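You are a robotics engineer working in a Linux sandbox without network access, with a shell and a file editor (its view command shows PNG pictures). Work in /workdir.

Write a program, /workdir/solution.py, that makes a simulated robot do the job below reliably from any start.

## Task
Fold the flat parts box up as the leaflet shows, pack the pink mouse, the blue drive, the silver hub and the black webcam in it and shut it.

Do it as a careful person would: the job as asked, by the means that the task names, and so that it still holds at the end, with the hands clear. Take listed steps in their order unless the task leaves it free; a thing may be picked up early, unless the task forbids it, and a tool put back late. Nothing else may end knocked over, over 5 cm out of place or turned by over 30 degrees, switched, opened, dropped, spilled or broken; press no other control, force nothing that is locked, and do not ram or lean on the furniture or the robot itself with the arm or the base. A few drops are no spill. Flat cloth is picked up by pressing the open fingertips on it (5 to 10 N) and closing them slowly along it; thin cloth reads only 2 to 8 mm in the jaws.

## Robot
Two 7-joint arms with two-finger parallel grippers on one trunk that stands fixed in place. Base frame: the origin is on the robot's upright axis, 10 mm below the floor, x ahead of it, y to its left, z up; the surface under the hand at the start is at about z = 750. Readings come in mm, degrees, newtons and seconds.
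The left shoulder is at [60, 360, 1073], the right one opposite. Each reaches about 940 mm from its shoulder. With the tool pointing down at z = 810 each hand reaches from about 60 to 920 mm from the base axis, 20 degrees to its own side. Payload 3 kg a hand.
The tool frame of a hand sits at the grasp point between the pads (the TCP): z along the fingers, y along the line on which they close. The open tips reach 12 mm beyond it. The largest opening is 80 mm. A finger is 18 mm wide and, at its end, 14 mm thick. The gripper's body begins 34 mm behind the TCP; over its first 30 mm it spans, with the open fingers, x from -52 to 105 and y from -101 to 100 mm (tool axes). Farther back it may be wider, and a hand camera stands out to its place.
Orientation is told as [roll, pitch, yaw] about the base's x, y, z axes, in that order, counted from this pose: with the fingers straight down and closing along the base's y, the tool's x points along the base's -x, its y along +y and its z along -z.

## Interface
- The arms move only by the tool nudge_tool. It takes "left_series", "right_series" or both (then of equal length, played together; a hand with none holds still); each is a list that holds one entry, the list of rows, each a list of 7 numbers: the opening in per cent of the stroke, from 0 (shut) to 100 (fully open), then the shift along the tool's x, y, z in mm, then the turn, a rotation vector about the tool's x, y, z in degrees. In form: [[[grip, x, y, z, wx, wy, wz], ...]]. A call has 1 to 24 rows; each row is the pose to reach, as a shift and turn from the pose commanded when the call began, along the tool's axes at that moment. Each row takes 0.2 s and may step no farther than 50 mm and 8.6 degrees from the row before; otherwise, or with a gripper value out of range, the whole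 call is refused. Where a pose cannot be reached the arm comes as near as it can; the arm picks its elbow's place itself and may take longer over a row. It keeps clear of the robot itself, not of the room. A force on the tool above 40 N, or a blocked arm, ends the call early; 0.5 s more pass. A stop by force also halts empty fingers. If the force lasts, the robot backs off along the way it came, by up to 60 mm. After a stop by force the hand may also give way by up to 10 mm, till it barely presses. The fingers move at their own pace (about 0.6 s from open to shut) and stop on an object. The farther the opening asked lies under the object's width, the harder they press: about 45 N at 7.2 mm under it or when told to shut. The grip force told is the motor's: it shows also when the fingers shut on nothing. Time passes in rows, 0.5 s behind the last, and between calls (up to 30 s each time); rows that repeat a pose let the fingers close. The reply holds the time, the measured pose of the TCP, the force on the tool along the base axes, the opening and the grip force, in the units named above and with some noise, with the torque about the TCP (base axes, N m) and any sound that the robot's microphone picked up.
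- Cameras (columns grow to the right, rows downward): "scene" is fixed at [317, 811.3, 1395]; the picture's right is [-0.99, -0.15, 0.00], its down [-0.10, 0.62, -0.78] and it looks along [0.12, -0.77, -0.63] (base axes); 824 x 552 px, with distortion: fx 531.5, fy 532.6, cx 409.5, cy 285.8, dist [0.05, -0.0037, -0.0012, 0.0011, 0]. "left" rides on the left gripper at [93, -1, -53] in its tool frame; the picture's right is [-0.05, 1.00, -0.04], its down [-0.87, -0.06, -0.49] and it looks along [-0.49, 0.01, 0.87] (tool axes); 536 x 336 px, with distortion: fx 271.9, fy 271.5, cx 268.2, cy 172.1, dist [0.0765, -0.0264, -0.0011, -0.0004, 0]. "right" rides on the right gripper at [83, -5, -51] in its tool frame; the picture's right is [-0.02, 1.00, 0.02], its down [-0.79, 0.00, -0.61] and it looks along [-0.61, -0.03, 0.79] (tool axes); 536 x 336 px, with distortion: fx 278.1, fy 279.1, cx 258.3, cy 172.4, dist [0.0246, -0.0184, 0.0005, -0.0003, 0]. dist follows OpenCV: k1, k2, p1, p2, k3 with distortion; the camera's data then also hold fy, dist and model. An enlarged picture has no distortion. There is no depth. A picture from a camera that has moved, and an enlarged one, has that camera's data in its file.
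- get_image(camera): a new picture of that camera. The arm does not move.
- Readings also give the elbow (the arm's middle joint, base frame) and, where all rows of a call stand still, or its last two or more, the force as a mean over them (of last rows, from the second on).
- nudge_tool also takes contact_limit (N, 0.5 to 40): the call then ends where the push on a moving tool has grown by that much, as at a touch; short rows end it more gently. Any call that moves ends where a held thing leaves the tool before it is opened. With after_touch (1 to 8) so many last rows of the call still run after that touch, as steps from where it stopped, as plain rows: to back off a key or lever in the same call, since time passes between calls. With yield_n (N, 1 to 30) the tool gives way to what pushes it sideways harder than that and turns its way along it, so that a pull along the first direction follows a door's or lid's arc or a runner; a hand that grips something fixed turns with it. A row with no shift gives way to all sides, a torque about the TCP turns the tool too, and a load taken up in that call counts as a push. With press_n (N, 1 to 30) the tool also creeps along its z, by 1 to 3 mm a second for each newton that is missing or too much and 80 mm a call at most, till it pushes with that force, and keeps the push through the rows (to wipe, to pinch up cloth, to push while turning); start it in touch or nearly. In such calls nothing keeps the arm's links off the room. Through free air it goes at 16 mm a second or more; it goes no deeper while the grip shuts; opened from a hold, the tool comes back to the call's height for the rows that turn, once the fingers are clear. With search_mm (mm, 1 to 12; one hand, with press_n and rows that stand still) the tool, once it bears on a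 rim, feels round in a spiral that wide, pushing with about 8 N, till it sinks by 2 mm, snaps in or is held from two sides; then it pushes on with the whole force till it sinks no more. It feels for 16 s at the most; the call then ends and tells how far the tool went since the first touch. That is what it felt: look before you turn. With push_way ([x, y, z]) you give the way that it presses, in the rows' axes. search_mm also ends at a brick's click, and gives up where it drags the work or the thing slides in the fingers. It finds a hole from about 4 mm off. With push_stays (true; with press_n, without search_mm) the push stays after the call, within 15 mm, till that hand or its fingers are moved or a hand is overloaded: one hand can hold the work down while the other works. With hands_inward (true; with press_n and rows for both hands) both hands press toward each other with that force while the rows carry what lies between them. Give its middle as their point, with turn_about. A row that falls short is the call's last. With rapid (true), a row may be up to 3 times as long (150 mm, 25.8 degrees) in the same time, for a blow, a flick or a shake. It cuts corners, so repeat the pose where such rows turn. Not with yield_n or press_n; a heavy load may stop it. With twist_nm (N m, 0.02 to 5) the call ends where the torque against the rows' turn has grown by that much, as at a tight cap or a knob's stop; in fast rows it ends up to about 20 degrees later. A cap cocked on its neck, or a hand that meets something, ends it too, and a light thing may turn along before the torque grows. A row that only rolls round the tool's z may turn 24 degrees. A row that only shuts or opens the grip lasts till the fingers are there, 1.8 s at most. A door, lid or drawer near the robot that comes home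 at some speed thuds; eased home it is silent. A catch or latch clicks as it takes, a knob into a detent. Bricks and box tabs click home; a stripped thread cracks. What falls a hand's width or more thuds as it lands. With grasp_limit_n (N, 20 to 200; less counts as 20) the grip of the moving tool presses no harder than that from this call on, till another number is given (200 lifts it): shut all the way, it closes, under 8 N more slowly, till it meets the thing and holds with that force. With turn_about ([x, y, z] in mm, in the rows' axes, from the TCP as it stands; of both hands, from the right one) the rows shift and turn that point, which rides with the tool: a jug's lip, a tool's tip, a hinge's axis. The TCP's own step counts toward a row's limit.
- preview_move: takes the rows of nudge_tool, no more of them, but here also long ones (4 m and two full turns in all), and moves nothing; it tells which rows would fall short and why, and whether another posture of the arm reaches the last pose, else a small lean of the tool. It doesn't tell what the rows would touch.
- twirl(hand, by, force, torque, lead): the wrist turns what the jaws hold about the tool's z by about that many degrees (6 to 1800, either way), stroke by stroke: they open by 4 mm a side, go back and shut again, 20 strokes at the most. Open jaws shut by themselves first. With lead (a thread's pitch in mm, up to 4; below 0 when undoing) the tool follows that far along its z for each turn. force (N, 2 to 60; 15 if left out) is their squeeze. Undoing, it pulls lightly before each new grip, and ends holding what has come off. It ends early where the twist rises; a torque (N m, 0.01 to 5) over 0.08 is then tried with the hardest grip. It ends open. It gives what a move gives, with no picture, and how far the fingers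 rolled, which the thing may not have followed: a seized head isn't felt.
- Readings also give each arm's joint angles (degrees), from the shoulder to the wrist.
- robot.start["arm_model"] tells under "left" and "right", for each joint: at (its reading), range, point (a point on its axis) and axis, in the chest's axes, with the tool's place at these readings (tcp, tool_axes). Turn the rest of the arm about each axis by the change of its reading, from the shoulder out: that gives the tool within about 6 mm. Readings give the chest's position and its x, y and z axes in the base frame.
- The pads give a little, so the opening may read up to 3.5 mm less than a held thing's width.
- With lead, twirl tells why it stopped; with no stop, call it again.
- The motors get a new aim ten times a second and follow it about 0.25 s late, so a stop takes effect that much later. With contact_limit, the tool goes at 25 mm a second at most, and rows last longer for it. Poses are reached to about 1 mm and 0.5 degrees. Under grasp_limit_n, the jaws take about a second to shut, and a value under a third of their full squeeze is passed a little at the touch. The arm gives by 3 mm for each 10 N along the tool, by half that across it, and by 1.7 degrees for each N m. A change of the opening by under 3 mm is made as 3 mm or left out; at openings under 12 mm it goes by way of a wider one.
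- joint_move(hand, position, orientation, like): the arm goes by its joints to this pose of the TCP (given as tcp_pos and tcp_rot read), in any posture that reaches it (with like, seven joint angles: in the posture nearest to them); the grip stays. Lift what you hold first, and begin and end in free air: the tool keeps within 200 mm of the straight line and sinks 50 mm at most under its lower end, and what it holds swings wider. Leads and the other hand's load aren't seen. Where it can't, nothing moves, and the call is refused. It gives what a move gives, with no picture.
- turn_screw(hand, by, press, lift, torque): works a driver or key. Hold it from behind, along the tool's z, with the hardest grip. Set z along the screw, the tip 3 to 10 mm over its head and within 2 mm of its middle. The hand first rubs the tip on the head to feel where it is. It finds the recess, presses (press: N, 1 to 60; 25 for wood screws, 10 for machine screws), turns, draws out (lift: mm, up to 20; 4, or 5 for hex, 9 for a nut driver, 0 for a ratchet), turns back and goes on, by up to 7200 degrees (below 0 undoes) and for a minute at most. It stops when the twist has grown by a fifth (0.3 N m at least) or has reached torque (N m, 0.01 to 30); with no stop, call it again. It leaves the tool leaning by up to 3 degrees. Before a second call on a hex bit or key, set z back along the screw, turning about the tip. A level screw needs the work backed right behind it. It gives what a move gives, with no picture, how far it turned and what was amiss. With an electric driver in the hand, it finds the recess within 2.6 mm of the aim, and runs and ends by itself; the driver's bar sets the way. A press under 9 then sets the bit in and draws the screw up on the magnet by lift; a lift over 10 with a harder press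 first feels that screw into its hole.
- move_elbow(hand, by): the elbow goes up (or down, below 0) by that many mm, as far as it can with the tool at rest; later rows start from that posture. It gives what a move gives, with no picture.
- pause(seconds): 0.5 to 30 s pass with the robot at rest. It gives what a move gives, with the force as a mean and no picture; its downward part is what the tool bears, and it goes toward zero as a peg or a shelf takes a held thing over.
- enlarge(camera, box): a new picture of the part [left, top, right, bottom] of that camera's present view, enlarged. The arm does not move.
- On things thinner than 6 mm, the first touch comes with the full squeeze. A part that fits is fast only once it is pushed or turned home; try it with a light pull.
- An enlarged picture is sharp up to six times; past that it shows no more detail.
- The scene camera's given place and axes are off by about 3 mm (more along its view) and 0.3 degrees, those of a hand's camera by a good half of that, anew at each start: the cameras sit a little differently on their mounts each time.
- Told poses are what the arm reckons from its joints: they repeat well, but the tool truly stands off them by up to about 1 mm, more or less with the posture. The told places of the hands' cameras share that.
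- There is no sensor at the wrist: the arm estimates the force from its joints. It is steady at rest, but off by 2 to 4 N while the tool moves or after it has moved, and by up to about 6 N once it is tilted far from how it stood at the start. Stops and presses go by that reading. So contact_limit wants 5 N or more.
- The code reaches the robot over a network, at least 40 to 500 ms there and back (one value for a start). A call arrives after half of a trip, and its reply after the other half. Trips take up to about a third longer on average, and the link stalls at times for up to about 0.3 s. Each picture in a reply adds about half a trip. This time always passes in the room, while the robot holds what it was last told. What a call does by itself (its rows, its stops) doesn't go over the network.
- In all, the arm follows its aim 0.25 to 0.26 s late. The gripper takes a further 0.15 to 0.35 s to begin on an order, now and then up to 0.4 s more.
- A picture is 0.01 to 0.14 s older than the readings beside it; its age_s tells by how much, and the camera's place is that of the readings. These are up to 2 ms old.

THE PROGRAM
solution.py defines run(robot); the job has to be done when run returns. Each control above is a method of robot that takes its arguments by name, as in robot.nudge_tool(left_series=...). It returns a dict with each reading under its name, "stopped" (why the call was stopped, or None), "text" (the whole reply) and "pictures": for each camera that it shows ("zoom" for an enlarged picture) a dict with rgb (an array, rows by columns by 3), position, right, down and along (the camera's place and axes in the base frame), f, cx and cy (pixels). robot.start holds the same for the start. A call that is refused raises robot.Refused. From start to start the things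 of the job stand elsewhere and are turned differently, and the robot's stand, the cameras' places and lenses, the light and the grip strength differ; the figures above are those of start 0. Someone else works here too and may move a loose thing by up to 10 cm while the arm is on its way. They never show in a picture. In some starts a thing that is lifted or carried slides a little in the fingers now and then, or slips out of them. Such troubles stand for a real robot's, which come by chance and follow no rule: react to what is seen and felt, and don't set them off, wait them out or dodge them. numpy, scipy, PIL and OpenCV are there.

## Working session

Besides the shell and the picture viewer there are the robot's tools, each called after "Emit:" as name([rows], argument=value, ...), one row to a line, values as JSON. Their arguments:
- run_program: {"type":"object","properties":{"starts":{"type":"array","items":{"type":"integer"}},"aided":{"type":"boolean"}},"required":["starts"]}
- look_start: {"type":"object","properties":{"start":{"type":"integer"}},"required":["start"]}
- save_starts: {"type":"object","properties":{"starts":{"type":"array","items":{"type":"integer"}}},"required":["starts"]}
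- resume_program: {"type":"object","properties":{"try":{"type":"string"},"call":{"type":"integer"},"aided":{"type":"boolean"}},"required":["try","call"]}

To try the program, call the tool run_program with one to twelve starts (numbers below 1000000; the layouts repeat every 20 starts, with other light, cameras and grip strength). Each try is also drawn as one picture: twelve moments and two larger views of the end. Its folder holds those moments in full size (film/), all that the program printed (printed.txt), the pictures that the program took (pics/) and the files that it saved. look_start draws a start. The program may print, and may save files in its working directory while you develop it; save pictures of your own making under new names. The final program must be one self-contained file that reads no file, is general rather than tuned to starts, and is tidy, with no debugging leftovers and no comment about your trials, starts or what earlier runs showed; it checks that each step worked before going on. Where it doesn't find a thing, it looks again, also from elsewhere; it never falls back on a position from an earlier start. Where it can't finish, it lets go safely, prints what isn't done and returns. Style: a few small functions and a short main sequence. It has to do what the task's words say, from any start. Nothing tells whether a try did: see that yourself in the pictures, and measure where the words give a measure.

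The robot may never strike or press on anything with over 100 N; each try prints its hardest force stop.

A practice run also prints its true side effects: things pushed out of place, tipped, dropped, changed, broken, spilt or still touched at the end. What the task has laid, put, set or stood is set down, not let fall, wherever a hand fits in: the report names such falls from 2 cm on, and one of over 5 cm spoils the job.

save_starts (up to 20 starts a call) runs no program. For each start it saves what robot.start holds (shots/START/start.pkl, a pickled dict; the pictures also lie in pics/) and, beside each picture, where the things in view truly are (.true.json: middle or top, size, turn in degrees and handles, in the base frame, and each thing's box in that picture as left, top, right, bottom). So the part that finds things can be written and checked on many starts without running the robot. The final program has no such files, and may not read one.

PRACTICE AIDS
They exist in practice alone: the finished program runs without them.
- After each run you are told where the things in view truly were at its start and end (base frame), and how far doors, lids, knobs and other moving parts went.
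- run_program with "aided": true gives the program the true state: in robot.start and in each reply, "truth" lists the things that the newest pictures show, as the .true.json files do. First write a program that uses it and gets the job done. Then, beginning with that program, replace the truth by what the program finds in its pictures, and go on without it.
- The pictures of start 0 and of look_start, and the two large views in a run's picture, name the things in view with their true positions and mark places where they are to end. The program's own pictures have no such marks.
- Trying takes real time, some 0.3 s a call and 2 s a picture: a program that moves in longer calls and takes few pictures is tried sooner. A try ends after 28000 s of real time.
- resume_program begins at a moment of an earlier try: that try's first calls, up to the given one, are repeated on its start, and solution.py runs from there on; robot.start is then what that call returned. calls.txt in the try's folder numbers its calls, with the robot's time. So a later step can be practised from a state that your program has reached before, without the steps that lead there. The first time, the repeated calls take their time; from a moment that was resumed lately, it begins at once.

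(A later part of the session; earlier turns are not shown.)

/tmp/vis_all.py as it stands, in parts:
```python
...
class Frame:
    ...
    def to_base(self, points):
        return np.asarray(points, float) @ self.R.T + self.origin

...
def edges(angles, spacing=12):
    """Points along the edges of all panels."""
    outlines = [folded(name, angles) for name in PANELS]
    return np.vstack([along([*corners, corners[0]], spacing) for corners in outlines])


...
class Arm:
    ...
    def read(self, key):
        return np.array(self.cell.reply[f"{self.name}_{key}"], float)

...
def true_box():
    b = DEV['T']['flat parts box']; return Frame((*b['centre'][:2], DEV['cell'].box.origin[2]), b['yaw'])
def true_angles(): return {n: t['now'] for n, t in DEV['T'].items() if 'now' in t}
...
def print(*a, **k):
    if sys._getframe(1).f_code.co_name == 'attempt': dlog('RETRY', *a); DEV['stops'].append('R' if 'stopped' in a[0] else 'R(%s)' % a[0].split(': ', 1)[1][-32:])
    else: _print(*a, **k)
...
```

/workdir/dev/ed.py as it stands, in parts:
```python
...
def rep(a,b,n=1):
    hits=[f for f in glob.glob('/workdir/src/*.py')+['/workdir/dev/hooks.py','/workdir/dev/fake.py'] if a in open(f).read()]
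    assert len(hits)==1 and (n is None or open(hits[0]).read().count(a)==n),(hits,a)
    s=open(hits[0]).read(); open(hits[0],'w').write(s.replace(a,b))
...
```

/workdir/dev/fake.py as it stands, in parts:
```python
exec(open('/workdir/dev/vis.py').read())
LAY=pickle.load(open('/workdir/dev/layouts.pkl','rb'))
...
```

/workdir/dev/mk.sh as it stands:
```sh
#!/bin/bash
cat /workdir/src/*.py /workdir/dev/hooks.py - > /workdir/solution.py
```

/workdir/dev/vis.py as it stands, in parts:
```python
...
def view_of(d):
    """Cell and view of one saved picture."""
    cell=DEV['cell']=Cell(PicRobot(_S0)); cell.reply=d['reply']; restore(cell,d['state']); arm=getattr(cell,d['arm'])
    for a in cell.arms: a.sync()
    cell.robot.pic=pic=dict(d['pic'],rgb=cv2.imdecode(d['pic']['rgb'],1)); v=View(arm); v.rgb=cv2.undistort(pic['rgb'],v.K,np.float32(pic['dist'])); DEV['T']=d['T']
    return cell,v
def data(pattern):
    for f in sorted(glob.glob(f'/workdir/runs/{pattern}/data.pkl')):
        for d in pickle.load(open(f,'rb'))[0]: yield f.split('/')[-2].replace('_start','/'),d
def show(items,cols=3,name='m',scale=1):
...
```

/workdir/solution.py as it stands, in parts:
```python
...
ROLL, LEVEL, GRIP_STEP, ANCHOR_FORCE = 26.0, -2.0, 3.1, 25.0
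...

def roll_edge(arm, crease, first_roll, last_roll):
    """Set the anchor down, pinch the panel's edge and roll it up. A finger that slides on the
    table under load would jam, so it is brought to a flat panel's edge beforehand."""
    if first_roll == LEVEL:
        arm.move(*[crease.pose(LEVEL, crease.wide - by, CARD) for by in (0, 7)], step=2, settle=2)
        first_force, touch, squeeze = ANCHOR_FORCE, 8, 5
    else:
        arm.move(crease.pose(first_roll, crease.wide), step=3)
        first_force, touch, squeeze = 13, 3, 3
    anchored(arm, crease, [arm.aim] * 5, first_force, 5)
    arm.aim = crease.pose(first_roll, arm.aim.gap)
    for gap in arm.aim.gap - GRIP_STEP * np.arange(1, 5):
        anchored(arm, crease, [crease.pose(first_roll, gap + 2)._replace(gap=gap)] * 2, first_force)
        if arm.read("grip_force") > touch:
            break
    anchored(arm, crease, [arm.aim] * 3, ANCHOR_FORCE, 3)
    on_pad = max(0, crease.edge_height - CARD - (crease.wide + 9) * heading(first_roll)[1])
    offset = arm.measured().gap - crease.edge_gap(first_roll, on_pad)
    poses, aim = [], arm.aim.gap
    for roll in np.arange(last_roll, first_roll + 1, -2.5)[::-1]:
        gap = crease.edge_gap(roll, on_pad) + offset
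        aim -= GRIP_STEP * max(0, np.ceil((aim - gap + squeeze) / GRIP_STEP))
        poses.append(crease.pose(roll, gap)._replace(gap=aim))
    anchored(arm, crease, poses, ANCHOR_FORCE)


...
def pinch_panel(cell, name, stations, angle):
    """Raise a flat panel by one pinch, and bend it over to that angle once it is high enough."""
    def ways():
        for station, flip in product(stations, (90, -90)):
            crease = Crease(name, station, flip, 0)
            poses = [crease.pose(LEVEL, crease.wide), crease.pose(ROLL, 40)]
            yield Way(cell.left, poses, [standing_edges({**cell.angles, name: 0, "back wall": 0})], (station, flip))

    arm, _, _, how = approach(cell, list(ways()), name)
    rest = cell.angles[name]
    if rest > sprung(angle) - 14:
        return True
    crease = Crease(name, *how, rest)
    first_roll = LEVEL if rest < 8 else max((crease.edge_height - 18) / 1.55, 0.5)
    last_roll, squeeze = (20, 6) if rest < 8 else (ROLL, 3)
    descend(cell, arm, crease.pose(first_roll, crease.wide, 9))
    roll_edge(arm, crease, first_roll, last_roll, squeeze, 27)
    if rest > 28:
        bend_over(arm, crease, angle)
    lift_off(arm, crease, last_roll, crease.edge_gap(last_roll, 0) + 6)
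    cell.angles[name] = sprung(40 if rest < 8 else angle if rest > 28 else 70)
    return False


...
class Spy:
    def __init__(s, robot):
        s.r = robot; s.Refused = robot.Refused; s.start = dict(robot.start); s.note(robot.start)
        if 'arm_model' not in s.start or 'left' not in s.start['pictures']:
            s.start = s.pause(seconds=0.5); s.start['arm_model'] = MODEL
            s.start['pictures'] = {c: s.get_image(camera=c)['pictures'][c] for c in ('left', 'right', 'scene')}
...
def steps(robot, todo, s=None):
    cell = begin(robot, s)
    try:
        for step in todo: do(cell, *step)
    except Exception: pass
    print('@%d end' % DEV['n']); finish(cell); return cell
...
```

```bash
cd /workdir && cat src/62_tray* src/70_pack* src/80_shut*; cat dev/ed.py dev/lg dev/st dev/vis.py
```

```text
# ---------------------------------------------------------------- making the tray

# For each work: a good x, y and yaw of the box, and places of a wrist (arm, x, y) with the least
# and the greatest distance that they may have from its shoulder.
WORK = {
    "tray": (vec(530, 150, -2), [("left", -140, 90, 230, 750), ("left", -330, -80, 200, 750),
                                 ("left", 100, -180, 300, 780), ("right", 150, -90, 300, 845)]),
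    "lid": (vec(540, 150, -14), [("left", -100, 215, 335, 750), ("left", 100, -170, 300, 760),
                                 ("left", 100, 215, 300, 760), ("right", 0, -70, 300, 750)]),
}


def sign_of(name):
    """1 for a panel on the right, -1 for one on the left."""
    return np.sign(PANELS[name].outline[0][0])


def tipped(name, angle):
    """The floor's frame when it is tipped up about that panel's crease."""
    panel = PANELS[name]
    frame = swung(heading(panel.outward) * panel.hinge + UP * CARD / 2, heading(panel.outward + 90), angle)
    return Frame(frame.origin + UP * angle / 27, R=frame.R)


def side_grip(name, y, camera, lean):
    """The pose that holds a side upright by its faces, leaning along it."""
    return tips(vec(PANELS[name].hinge * sign_of(name), y, 26), tool(camera, lean, 90), 0)


def take_hold(cell, way, name):
    """Grip the side or wall at the way's first pose. The hand rises with the edge of a side that
    its fingers bring upright."""
    grip, angles = way.poses[0], np.arange(min(cell.angles[name], 88), 90, 5)
    poses = [shifted(grip, WALL * (sin - 1) * UP)._replace(gap=2 * WALL * cos + 6)
             for cos, sin, _ in map(heading, angles)]
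    descend(cell, way.arm, poses[0]._replace(gap=min(poses[0].gap + 26, OPEN)))
    way.arm.move(*poses, grip, settle=1, grasp_limit_n=45)
    return way


def work_place(cell, work):
    """A place for the box that is on the table, clear of the rest, and in reach for that work."""
    box, outline, things = cell.box, edges(cell.angles, 25), thing_points(cell)[:, :2]
    support = vec((-128, -82, 0), (-128, 82, 0), (-80, 280, 0))
    elbow_room = along([(205, -130, 0), (205, 250, 0), (120, 340, 0)], 30)
    liked, needs = WORK[work]
    shoulders = vec(*[getattr(cell, need[0]).shoulder for need in needs])
    *wrists, nearest, farthest = vec(*[need[1:] for need in needs]).T

    def from_things(frame):
        return cdist(frame.to_base(outline)[:, :2], things).min()

    def cost(shift):
        frame = box.moved(*shift)
        away = norm((frame.to_base(np.column_stack([*wrists, nearest * 0])) - shoulders)[:, :2])
        lacking = vec(-cell.table.to_local(frame.to_base(support))[:, 0].min(),
                      -leaflet_distance(cell, frame.to_base(elbow_room)).min(),
                      np.maximum(nearest - away, away - farthest).max(), 28 - from_things(frame),
                      8 - min(from_things(box.moved(*shift * t)) for t in (0.3, 0.65)))
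        return (norm((vec(*frame.origin[:2], frame.yaw) - liked) * (1, 0.6, 4))
                + lacking.clip(0) @ (8, 8, 5, 12, 30))

    best = min(vec(*product(range(-120, 121, 20), range(-120, 161, 20), range(-66, 25, 6))), key=cost)
    return box.moved(*min(best + vec(*product((-7, 0, 7), (-7, 0, 7), (-2, 0, 2))), key=cost))


def place_box(cell, work):
    """Slide the box by its right side to where the hands can do that work."""
    goal, card, ways = work_place(cell, work), standing_edges(cell.angles), []
    stages = [Frame(cell.box.to_local(goal.origin) * t + UP * z, (goal.yaw - cell.box.yaw) * t)
              for t, z in ((0, 0), (0, 2), (0.33, 2), (0.67, 2), (1, 2), (1, 0))]
    for y, camera in product((45, 0), (90, -90)):
        grip = side_grip("right side", y, camera, 0)
        ways.append(Way(cell.left, [stage.place(grip) for stage in stages],
                        [stage.to_base(card) for stage in stages]))
    arm, poses, *_ = take_hold(cell, approach(cell, ways), "right side")
    arm.move(*poses, step=12)
    cell.box = Frame(cell.box.to_base(stages[-1].origin), cell.box.yaw + stages[-1].yaw)
    let_go(cell, arm)


def lift_left_side(cell):
    """The left hand tips the blank up, so that the right one gets a finger under its left side."""
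    def bending(slant, camera, angle, gap, by=(0, 0, 0)):
        R = turn(-Y, 90 - max(angle, 50)) @ tool(camera, slant, -90)
        edge = folded("left side", {"left side": angle}, [(-146.5, -58, 0 if gap else CARD / 2)])[0]
        return up.place(tips(edge + by + min(12 + angle / 8, 18) * R[:, 2], R, gap, 180))

    up = tipped("lid", 15)
    stages = [(0, 36, (-18, 0, -4)), (0, 36, (-2, 0, -2)), (15, 26), (30, 14),
              (45, 0), (60, 0), (80, 0), (100, 0), (80, 0), (60, 0)]
    ways = [Way(cell.right, [bending(*how, *stage) for stage in stages])
            for how in product((15, 27, 0), (-90, 90))]
    grips = [side_grip("right side", 55, *how) for how in product((90, -90), (10, 0, 20))]
    holder, holds, *_ = take_hold(cell, approach(
        cell, [Way(cell.left, [grip, up.place(grip)]) for grip in grips],
        helper=[hovering(cell, pose) for pose in ways[0].poses]), "right side")
    holder.move(holds[1], step=12)
    arm, poses, *_ = reach(cell, ways, alone=False)
    descend(cell, arm, poses[0])
    arm.move(*poses[1:5], step=6, settle=2, grasp_limit_n=45)
    arm.move(*poses[5:], step=6)
    cell.angles["left side"] = sprung(100)
    arm.grip(36)
    arm.back_off(-35 * arm.aim.R[:, 2], 40 * UP)
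    stand_by(cell, arm)
    holder.move(holds[0], step=12)
    let_go(cell, holder)


def hold_side(cell, holder, helper, *loose):
    """Hold the side that leaves the other hand room for those poses."""
    side = "right side" if holder is cell.left else "left side"
    grips = [side_grip(side, *vec(48, camera, lean) * -holder.sign)
             for camera, lean in product((90, -90), (30, 15))]
    take_hold(cell, approach(cell, [Way(holder, [grip]) for grip in grips], *loose, helper=helper), side)


def flatten_side(cell, name):
    """Sweep the side over and press it down, so that it springs back to upright."""
    def sweeping(camera, angle):
        edge = folded(name, {name: angle}, [(143 * sign, 45 * sign, 0)])[0]
        return tips(edge + 8 * sign * X, tool(camera), 24)

    sign = sign_of(name)
    holder, arm = cell.arms if sign < 0 else cell.arms[::-1]
    ways = [Way(arm, [sweeping(camera, angle) for angle in range(30, 141, 10)]) for camera in (180, 0)]
    hold_side(cell, holder, ways[0].poses[::3], name)
    poses, way = reach(cell, ways, alone=False).poses, vec(-0.37 * sign, 0, -0.93)
    descend(cell, arm, poses[0])
    arm.move(*poses, step=8)
    for _ in range(6):
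        arm.press(way, 29, settle=9)
        if tip_of(arm.measured())[2] < 19.5:
            break
        arm.move(shifted(arm.aim, -6 * way), step=4)
    arm.back_off(-20 * way, -35 * way)
    cell.angles.update({ear: -35 for ear in PANELS if PANELS[ear].parent == name}, **{name: 90})
    withdraw(cell)


def ways_to_sweep(cell, arm, name):
    """Ways to push an ear round. On the side that is not held, the hand turns with the ear and
    pushes it near the floor, or that side would give way."""
    def pushing(lean, camera, angle):
        spot = sign_of(name) * (124 if held else 111), -arm.sign * 116, -11 if camera % 180 else -8
        R = tool(camera if held else camera + max(angle, 0), *lean)
        return tips(folded(name, {PANELS[name].parent: 90, name: angle}, [spot])[0], R, 0)

    held, away = sign_of(name) == arm.sign, -90 * arm.sign
    angles = np.linspace(min(cell.angles[name], 40) - 30, 172, 20)
    leans = (0, 0), (14, away), (20, away - 45), (20, away + 45), (25, 0)
    return [Way(arm, [pushing(*how, angle) for angle in (*angles, *angles[angles > 65][::-1])])
            for how in product(leans, (away, 180, 0) if held else (180, 0))]


def fold_ear(cell, name):
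    """One hand holds the box, the other pushes the ear nearly onto its side: it springs back to square."""
    holder, arm = cell.arms if "front" in name else cell.arms[::-1]
    ways = ways_to_sweep(cell, arm, name)
    hold_side(cell, holder, ways[0].poses[::3])
    poses = reach(cell, ways, alone=False).poses
    descend(cell, arm, poses[0])
    arm.move(*poses, step=10)
    cell.angles[name] = 90
    withdraw(cell)


def tip_tray(cell, name, y, leans, angles):
    """Fold a wall against the table by tipping the floor up and back."""
    ways = []
    for angle, lean, camera in product(angles, leans, (90, -90)):
        grip, stages = side_grip("right side", y, camera, lean), np.linspace(0, angle, 8)
        poses = [tipped(name, stage).place(grip) for stage in stages]
        card = [tipped(name, stage).to_base(edges({**cell.angles, name: stage})) for stage in stages]
        ways.append(Way(cell.left, poses + poses[::-1], card + card[::-1], angle))
    arm, poses, _, angle = take_hold(cell, approach(cell, ways), "right side")
    arm.move(*poses)
    cell.angles[name] = min(sprung(angle - 10), 30)
    let_go(cell, arm)


def raise_front_wall(cell):
    tip_tray(cell, "front wall", 10, (25, 12), (80, 70, 60))


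def over_wall(x, camera, y, z, lean, gap, side=None):
    return tips(vec(x, y, z), tool(camera, lean, -90), gap, side)


def rolling(x, camera, rest):
    """Poses that push the front wall up with the back of one finger, bend the inner wall over
    the ears with it, and bring both fingers down astride the double wall."""
    def pushing(wall, top, lean=25, gap=44):
        R, angles = tool(camera, lean, -90), {"front wall": wall, "wall top": top}
        edge, face = folded("inner wall", angles, [(x, -175, 0), (x, -165, 0)])
        return tips(edge + 10 * R[:, 2] if wall < 65 else face, R, gap + 2 * FINGER, 90)._replace(gap=gap)

    pushes = [pushing(*stage) for stage in (
        (rest, 0, 15, 16), (max(rest, 48), 0, 22, 30), (62, 2), (75, 4), (88, 10), (90, 35), (90, 60))]
    astride = [over_wall(x, camera, *stage) for stage in (
        (-89, 33, 25, 40, -90), (-85, 30, 15, 37, -90), (-84, 27, 0, 34, -90), (-68.5, 16, 0, 31))]
    return [shifted(pushes[0], -14 * Y), *pushes, *astride]


def roll_front_wall(cell):
    """Roll the inner wall over the ears, and pinch and rock it till its tabs are in their slots."""
    hold_side(cell, cell.left, rolling(12, 180, 30)[-3:], "front wall")
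    card = [standing_edges({**cell.angles, "front wall": 0})]
    arm, poses, _, how = reach(cell, [Way(cell.right, rolling(*how, cell.angles["front wall"]), card, how)
                                      for how in product((12, -20), (180, 0))], alone=False)
    descend(cell, arm, poses[0])
    for pose in poses[1:]:
        arm.move(pose, step=5, grasp_limit_n=200)
    let_go(cell, cell.left)
    stand_by(cell, cell.left)
    arm.move(over_wall(*how, -70, 7, -10, 28), step=5)
    arm.move(over_wall(*how, -73, 7, -10, 0), step=4, settle=3)
    for lean in range(-6, 15, 4):
        arm.move(over_wall(*how, -83.5 + arm.measured().gap / 2, 8, lean, 0), step=4, settle=2)
    for lean in (0, -8, 0):
        arm.move(over_wall(*how, -78, 8, lean, 0), step=4, settle=2)
    if not 5 < arm.measured().gap < 13:
        raise Trouble("the inner wall does not go home")
    cell.angles.update({"front wall": 90, "wall top": 90, "inner wall": 90})
    withdraw(cell)


def press_front_wall(cell):
    arm, (top,), *_ = approach(cell, [Way(cell.right, [tips(vec(0, -77, 50), tool(camera), OPEN)])
                                      for camera in (-90, 90)])
    descend(cell, arm, top)
    arm.move(shifted(top, -3 * UP), step=3)
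    arm.press(-UP, 25, settle=12)
    rise(cell, arm)


def raise_back_wall(cell):
    tip_tray(cell, "back wall", -20, (-40, -25), (90, 80))


def lay_lid_down(cell):
    """Press the lid flat on the table while the tray is held."""
    holder, *_ = take_hold(cell, approach(
        cell, [Way(cell.right, [tips(vec(0, -78, 24), tool(camera), 0)]) for camera in (0, 180)], "back wall"), "front wall")
    points = [folded("lid", {"back wall": angle}, [(0, 215, 4)])[0]
              for angle in np.linspace(cell.angles["back wall"] + 8, 0, 6)]
    arm, poses, *_ = reach(cell, [Way(cell.left, [tips(point, tool(camera), 60) for point in points],
                                      [standing_edges({**cell.angles, "back wall": 0})])
                                  for camera in (90, -90)], alone=False)
    descend(cell, arm, poses[0])
    arm.move(*poses, step=10, settle=2)
    rise(cell, arm)
    cell.angles["back wall"] = 0
    let_go(cell, holder)


# ---------------------------------------------------------------- packing

GRIP_HEIGHT, CARRY_HEIGHT = 4.0, 70.0


def ways_to_pack(cell, name):
    """Ways to take the thing by its long sides and carry it low to its place in the box."""
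    kind, thing = THINGS[name], cell.things[name]
    start, yaw = cell.box.to_local(thing.origin), thing.yaw - cell.box.yaw
    least = (kind.place.yaw - yaw + 90) % 180 - 90
    for off, slack, swing, arm, camera in product(
            (0, 14, -14), (22, 13), (least, least - 180 * np.sign(least)), cell.arms[::-1], (0, 180)):
        grip = tips(vec(off, 0, GRIP_HEIGHT), tool(camera), kind.size[1])
        stages = [Frame((*(start + t * (kind.place.origin - start))[:2], CARRY_HEIGHT), yaw + t * swing)
                  for t in np.linspace(0, 1, 7)]
        poses = [stage.place(grip) for stage in stages]
        first = shifted(poses[0], -UP * CARRY_HEIGHT)._replace(gap=grip.gap + slack)
        yield Way(arm, [first, *poses], how=(off, slack, swing, camera))


def pack(cell, name):
    way = reach(cell, list(ways_to_pack(cell, name)), touching=name)
    arm, (grip, *carried), *_ = way
    descend(cell, arm, grip)
    arm.grip(0, grasp_limit_n=25)
    arm.move(*[pose._replace(gap=0) for pose in carried])
    arm.move(shifted(arm.aim, UP * (CARD + 0.5 - CARRY_HEIGHT)), step=5)
    arm.grip(arm.measured().gap + 6)
    cell.things[name] = Frame(cell.box.to_base(THINGS[name].place.origin), cell.box.yaw + THINGS[name].place.yaw)
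    rise(cell, arm)


# ---------------------------------------------------------------- shutting

def behind_lid(wall, lid, y=215):
    """The pose of the left hand that pushes the lid at these crease angles."""
    R = tool(90, 20, 90)
    return tips(folded("lid", {"back wall": wall, "lid": lid}, [(0, y, -9)])[0] + 8 * R[:, 2], R, 70)


def before_box(y, z, lean=22):
    return tips(vec(0, y, z), tool(-90, lean, -90), OPEN)


def before_flap(lid, flap):
    """The pose of the right hand that holds the flap's edge at these crease angles."""
    _, y, z = folded("flap", {"back wall": 90, "lid": lid, "flap": flap}, [(0, 315.5, 0)])[0]
    return before_box(y - 3, z - 14)


def swing_lid_over(cell):
    """The right hand holds the box down while the left one pushes the lid half shut."""
    left, right = cell.arms
    approach(cell, [Way(right, [before_box(-71, 52, 30)])], "back wall", "lid", "flap")
    descend(cell, right, before_box(-71, 52, 30))
    right.press(-UP, 18, settle=8, push_stays=True)
    rest = cell.angles["back wall"], cell.angles["lid"]
    stages = [(*rest, 268), (50, 3, 268), (70, 6, 270), (89, 12, 270), (90, 30, 270), (90, 40, 249),
              (90, 48, 232), (90, 56, 215)]
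    poses = [behind_lid(*stage) for stage in stages if sum(stage[:2]) >= sum(rest)]
    poses.insert(0, shifted(poses[0], 40 * Y))
    reach(cell, [Way(left, poses, [standing_edges({})])], alone=False)
    descend(cell, left, poses[0])
    left.move(*poses[:-2], step=12)
    right.back_off(10 * UP, -40 * Y)
    left.move(*poses[-2:], step=8)


def tuck_flap(cell):
    """The right hand guides the flap in behind the front wall while the left one shuts the lid."""
    left, right = cell.arms
    first = before_flap(56, cell.angles["flap"])
    right.move(shifted(first, -30 * Y), first, step=15)
    right.move(*[before_flap(56, flap) for flap in (80, 95, 110)], step=5)
    for lid in (60, 64, 68):
        right.move(before_flap(min(lid, 66), 108), step=5)
        left.move(behind_lid(90, lid), step=5)
    right.move(before_box(-76, 56), step=8)
    left.move(*[behind_lid(90, lid) for lid in (72, 76, 82)], step=4)
    right.back_off(-40 * Y)
    left.move(behind_lid(90, 88), step=4)
    left.press(-UP, 15, settle=9)
    cell.angles = dict.fromkeys(PANELS, 90.0)
    rise(cell, left, 200)


def shut(cell):
    swing_lid_over(cell)
    tuck_flap(cell)
    for arm in cell.arms:
        stand_by(cell, arm)


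import glob,sys
def rep(a,b,n=1):
    hits=[f for f in glob.glob('/workdir/src/*.py')+['/workdir/dev/hooks.py','/workdir/dev/fake.py'] if a in open(f).read()]
    assert len(hits)==1 and (n is None or open(hits[0]).read().count(a)==n),(hits,a)
    s=open(hits[0]).read(); open(hits[0],'w').write(s.replace(a,b))
def redef(name,text):
    """Replace a top-level def/class."""
    import re
    for f in glob.glob('/workdir/src/*.py'):
        s=open(f).read(); m=re.search(r'^(def|class) %s\b.*?(?=\n\n\n|\n*\Z)'%name,s,re.S|re.M)
        if m:
            s=s[:m.start()]+text.strip('\n')+s[m.end():] if text.strip() else s[:m.start()]+s[m.end():].lstrip('\n')
            open(f,'w').write(s); return
    raise KeyError(name)
#!/bin/bash
# lg run start from to
sed -n "/^#$3 /,/^#$4 /p" /workdir/runs/$(printf %03d $((10#$1)))_start$2/log.txt | grep -v "${5:-NOTHING}" | cut -c1-140
#!/usr/bin/env python3
"""st run start call: the saved state as a literal"""
import sys,pickle,json
r,s,n=sys.argv[1:4]; d=pickle.load(open(f'/workdir/runs/{int(r):03d}_start{s}/data.pkl','rb'))[1][int(n)]
print(repr(json.loads(json.dumps(d))))
import pickle, glob, time, sys, json
src=''.join(open(f).read() for f in sorted(glob.glob('/workdir/src/*.py')))+open('/workdir/dev/hooks.py').read()
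open('/tmp/vis_all.py','w').write(src); exec(compile(src,'/tmp/vis_all.py','exec'))
View.__init__=_view_init
class PicRobot:
    def __init__(s,start): s.start=start
    def get_image(s,camera): return {'pictures':{camera:s.pic}}
def start_of(n): return pickle.load(open(f'/workdir/shots/{n%20}/start.pkl','rb'))
_S0=start_of(0)
def view_of(d):
    """Cell and view of one saved picture."""
    cell=DEV['cell']=Cell(PicRobot(_S0)); cell.reply=d['reply']; restore(cell,d['state']); arm=getattr(cell,d['arm'])
    for a in cell.arms: a.sync()
    cell.robot.pic=pic=dict(d['pic'],rgb=cv2.imdecode(d['pic']['rgb'],1)); v=View(arm); v.rgb=cv2.undistort(pic['rgb'],v.K,np.float32(pic['dist'])); DEV['T']=d['T']
    return cell,v
def data(pattern):
    for f in sorted(glob.glob(f'/workdir/runs/{pattern}/data.pkl')):
        for d in pickle.load(open(f,'rb'))[0]: yield f.split('/')[-2].replace('_start','/'),d
def show(items,cols=3,name='m',scale=1):
    ims=[]
    for v,pts,*txt in items:
        im=np.clip(v.rgb[...,::-1]*1.4,0,255).astype(np.uint8).copy(); im[v.seen==0]//=2
        for u in v.project(pts):
            if np.abs(u).max()<2000: cv2.circle(im,tuple(np.int32(np.round(u))),1,(0,0,255),-1)
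        if txt: cv2.putText(im,txt[0],(4,22),0,.7,(255,0,0),2)
        ims.append(cv2.resize(im,None,fx=scale,fy=scale,interpolation=cv2.INTER_AREA))
    while len(ims)%cols: ims.append(ims[0]*0)
    cv2.imwrite(f'/workdir/pics/{name}.png',np.vstack([np.hstack(ims[i:i+cols]) for i in range(0,len(ims),cols)]))
```

```bash
cd /workdir && python3 - <<'E'
import sys; sys.path.insert(0,'dev')
from ed import *
rep("'left' not in s.start['pictures']","len(s.start['pictures']) < 3")
rep("""    last_roll, squeeze = (20, 6) if rest < 8 else (ROLL, 3)
""","""    last_roll = 20 if rest < 8 else ROLL
""")
rep("roll_edge(arm, crease, first_roll, last_roll, squeeze, 27)","roll_edge(arm, crease, first_roll, last_roll)")
E
cat > dev/rs <<'E'
#!/bin/bash
# rs run start call 'todo expr'
/workdir/dev/mk.sh <<F
S = $(/workdir/dev/st $1 $2 $3)
def run(robot): steps(robot, $4, S)
F
E
chmod +x dev/rs; dev/rs 98 9 445 'ALL[18:]'; tail -c 200 solution.py
```

```text
ing': {'now': 92.9}, 'lid': {'now': -1.0}, 'flap': {'now': 1.0}, 'left wing': {'now': 0.8}, 'left back ear': {'now': 85.9}, 'left front ear': {'now': 89.6}}}
def run(robot): steps(robot, ALL[18:], S)
```

Emit:
resume_program(try="098_start9", call=445, aided=true)

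```text
start 9: the program ran to its end; ended at 1293 s after 236 calls; force stops 0; side effects: none; picture: runs/100_start9/film.png
truly, at the start (base frame, mm): flat parts box middle [434.0, 261.0, 733.0], turned 21.0 degrees; pink mouse middle [483.0, -56.0, 747.0], turned 158.0 degrees; flat parts box inside top [434.0, 263.0, 734.0], turned 21.0 degrees; blue drive middle [576.0, -207.0, 739.0], turned -40.0 degrees; silver hub middle [363.0, -105.0, 740.0], turned 102.0 degrees; black webcam middle [345.0, 20.0, 745.0], turned 89.0 degrees; flat parts box right side middle [550.0, 306.0, 733.0], turned to 0.0 degrees (shut 90.0, open 0.0); flat parts box right front ear middle [588.0, 206.0, 733.0], turned to -0.0 degrees (shut 90.0, open 0.0); flat parts box right back ear middle [513.0, 402.0, 733.0], turned to 0.0 degrees (shut 90.0, open 0.0); flat parts box front wall middle [471.0, 164.0, 733.0], turned to -0.0 degrees (shut 90.0, open 0.0); flat parts box back wall middle [397.0, 359.0, 733.0], turned to -0.0 degrees (shut 90.0, open 0.0); flat parts box wall top middle [481.0, 140.0, 733.0], turned to -0.0 degrees (shut 90.0, open 0.0); flat parts box inner wall middle [490.0, 116.0, 733.0], turned to 0.0 degrees (shut 90.0, open 0.0); flat parts box left side middle [318.0, 217.0, 733.0], turned to 0.0 degrees (shut 90.0, open 0.0); box leaflet middle [775.0, 163.0, 864.0], turned -82.0 degrees; flat parts box right lid wing middle [468.0, 495.0, 733.0], turned to 0.0 degrees (shut 90.0, open 0.0)
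truly, at the end (base frame, mm): flat parts box middle [431.0, 307.0, 733.0], turned -7.0 degrees; pink mouse middle [376.0, 296.0, 750.0], turned -142.0 degrees; flat parts box inside top [431.0, 309.0, 734.0], turned -7.0 degrees; silver hub middle [489.0, 326.0, 743.0], turned 110.0 degrees; black webcam middle [449.0, 279.0, 748.0], turned 127.0 degrees; flat parts box back wall middle [441.0, 389.0, 755.0], turned to 87.4 degrees (shut 90.0, open 0.0); flat parts box lid middle [432.0, 314.0, 774.0], turned to 95.1 degrees (shut 90.0, open 0.0); flat parts box left lid wing middle [336.0, 324.0, 757.0], turned to 93.0 degrees (shut 90.0, open 0.0); flat parts box left side middle [330.0, 320.0, 755.0], turned to 90.2 degrees (shut 90.0, open 0.0); flat parts box right side middle [532.0, 294.0, 755.0], turned to 90.3 degrees (shut 90.0, open 0.0); flat parts box wall top middle [421.0, 229.0, 778.0], turned to 88.0 degrees (shut 90.0, open 0.0); flat parts box lid flap middle [422.0, 237.0, 753.0], turned to 84.4 degrees (shut 90.0, open 0.0); flat parts box inner wall middle [421.0, 233.0, 756.0], turned to 91.1 degrees (shut 90.0, open 0.0); flat parts box front wall middle [421.0, 226.0, 755.0], turned to 89.4 degrees (shut 90.0, open 0.0); flat parts box right front ear middle [493.0, 220.0, 755.0], turned to 89.6 degrees (shut 90.0, open 0.0)
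truly, parts that move: flat parts box right side turns from 90 (shut) to 0 (open) degrees: 0 at the start, 0 to 90.3 on the way, 90.3 at the end; flat parts box right front ear turns from 90 (shut) to 0 (open) degrees: -0 at the start, -0 to 90.1 on the way, 89.6 at the end; flat parts box right back ear turns from 90 (shut) to 0 (open) degrees: 0 at the start, 0 to 90.1 on the way, 89.4 at the end; flat parts box front wall turns from 90 (shut) to 0 (open) degrees: -0 at the start, -0 to 90.6 on the way, 89.4 at the end; flat parts box back wall turns from 90 (shut) to 0 (open) degrees: -0 at the start, -0 to 90.6 on the way, 87.4 at the end; flat parts box wall top turns from 90 (shut) to 0 (open) degrees: -0 at the start, -0 to 88 on the way, 88 at the end; flat parts box inner wall turns from 90 (shut) to 0 (open) degrees: 0 at the start, 0 to 91.2 on the way, 91.1 at the end; flat parts box left side turns from 90 (shut) to 0 (open) degrees: 0 at the start, 0 to 90.3 on the way, 90.2 at the end
@449 crease_panel lw lw=93 e3:1,3:17,3:37,5:93 
@525 crease_panel f f=61 e6:1,2:18,3:38,2:61 
@593 raise_back_w bw=18 e1 
@604 pack pm  
@615 pack bd  
@627 pack sh  
@637 pack bw  
@648 shut bw=87 f=84 lbe=89 l=95 e1 
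@681 end
```

View /workdir/runs/100_start9/film.png

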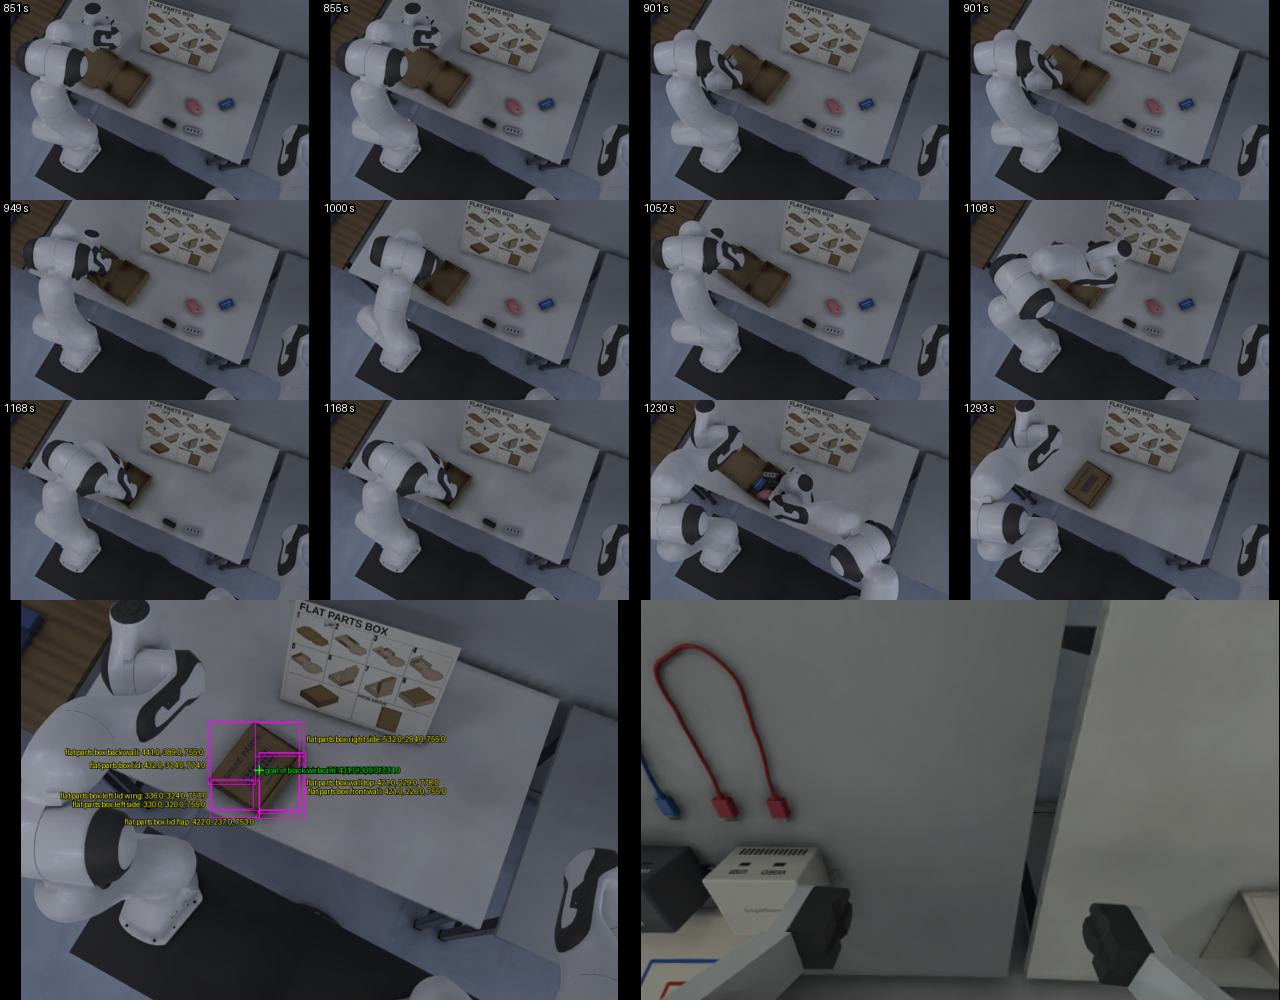

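```bash
cd /workdir && export OMP_NUM_THREADS=1 && cat > /tmp/a.py <<'E'
exec(open('/workdir/dev/vis.py').read())
from collections import Counter
c=Counter()
for pat in ('09[5-8]_*','10*'):
  for r,d in data(pat):
    if d['tag'][0]=='look': c[(d['tag'][1],d['tag'][2])]+=1
for k,v in c.items(): print(k,v)
items=[]
for pat in ('098_start9','100*'):
  for r,d in data(pat):
    if d['tag'][0]=='look' and d['tag'][2]:
        cell,v=view_of(d); A={**cell.angles,**true_angles()}
        items.append((v,true_box().to_base(edges(A,6)),'%s %.0f'%(d['tag'][1][-9:],A[d['tag'][2][0]])))
print(len(items))
show(items[:12]+items[-8:],4,scale=.7)
E
python3 /tmp/a.py
```

```text
('crease_panel rs', ('right side',)) 58
('place_box t', None) 10
('fold_left_si', None) 1
('lift_left_si', None) 9
('flatten_left', ('left side',)) 5
('fold_ears f', None) 3
('fold_ear lfe', None) 5
('fold_ear rfe', None) 5
('fold_ear lbe', None) 5
('fold_ear rbe', None) 5
('close_front_', None) 3
('place_box l', None) 4
('raise_back_w', None) 5
('lay_lid_down', ('back wall',)) 4
('crease_panel rw', ('right wing',)) 26
('flatten_side ls', ('left side',)) 3
('flatten_side rs', ('right side',)) 3
('raise_front_', None) 3
('roll_front_w', ('front wall',)) 3
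('press_front_', None) 3
('crease_panel lw', ('left wing',)) 18
('crease_panel f', ('flap',)) 4
('shut', ('back wall', 'lid', 'flap')) 1
25
```

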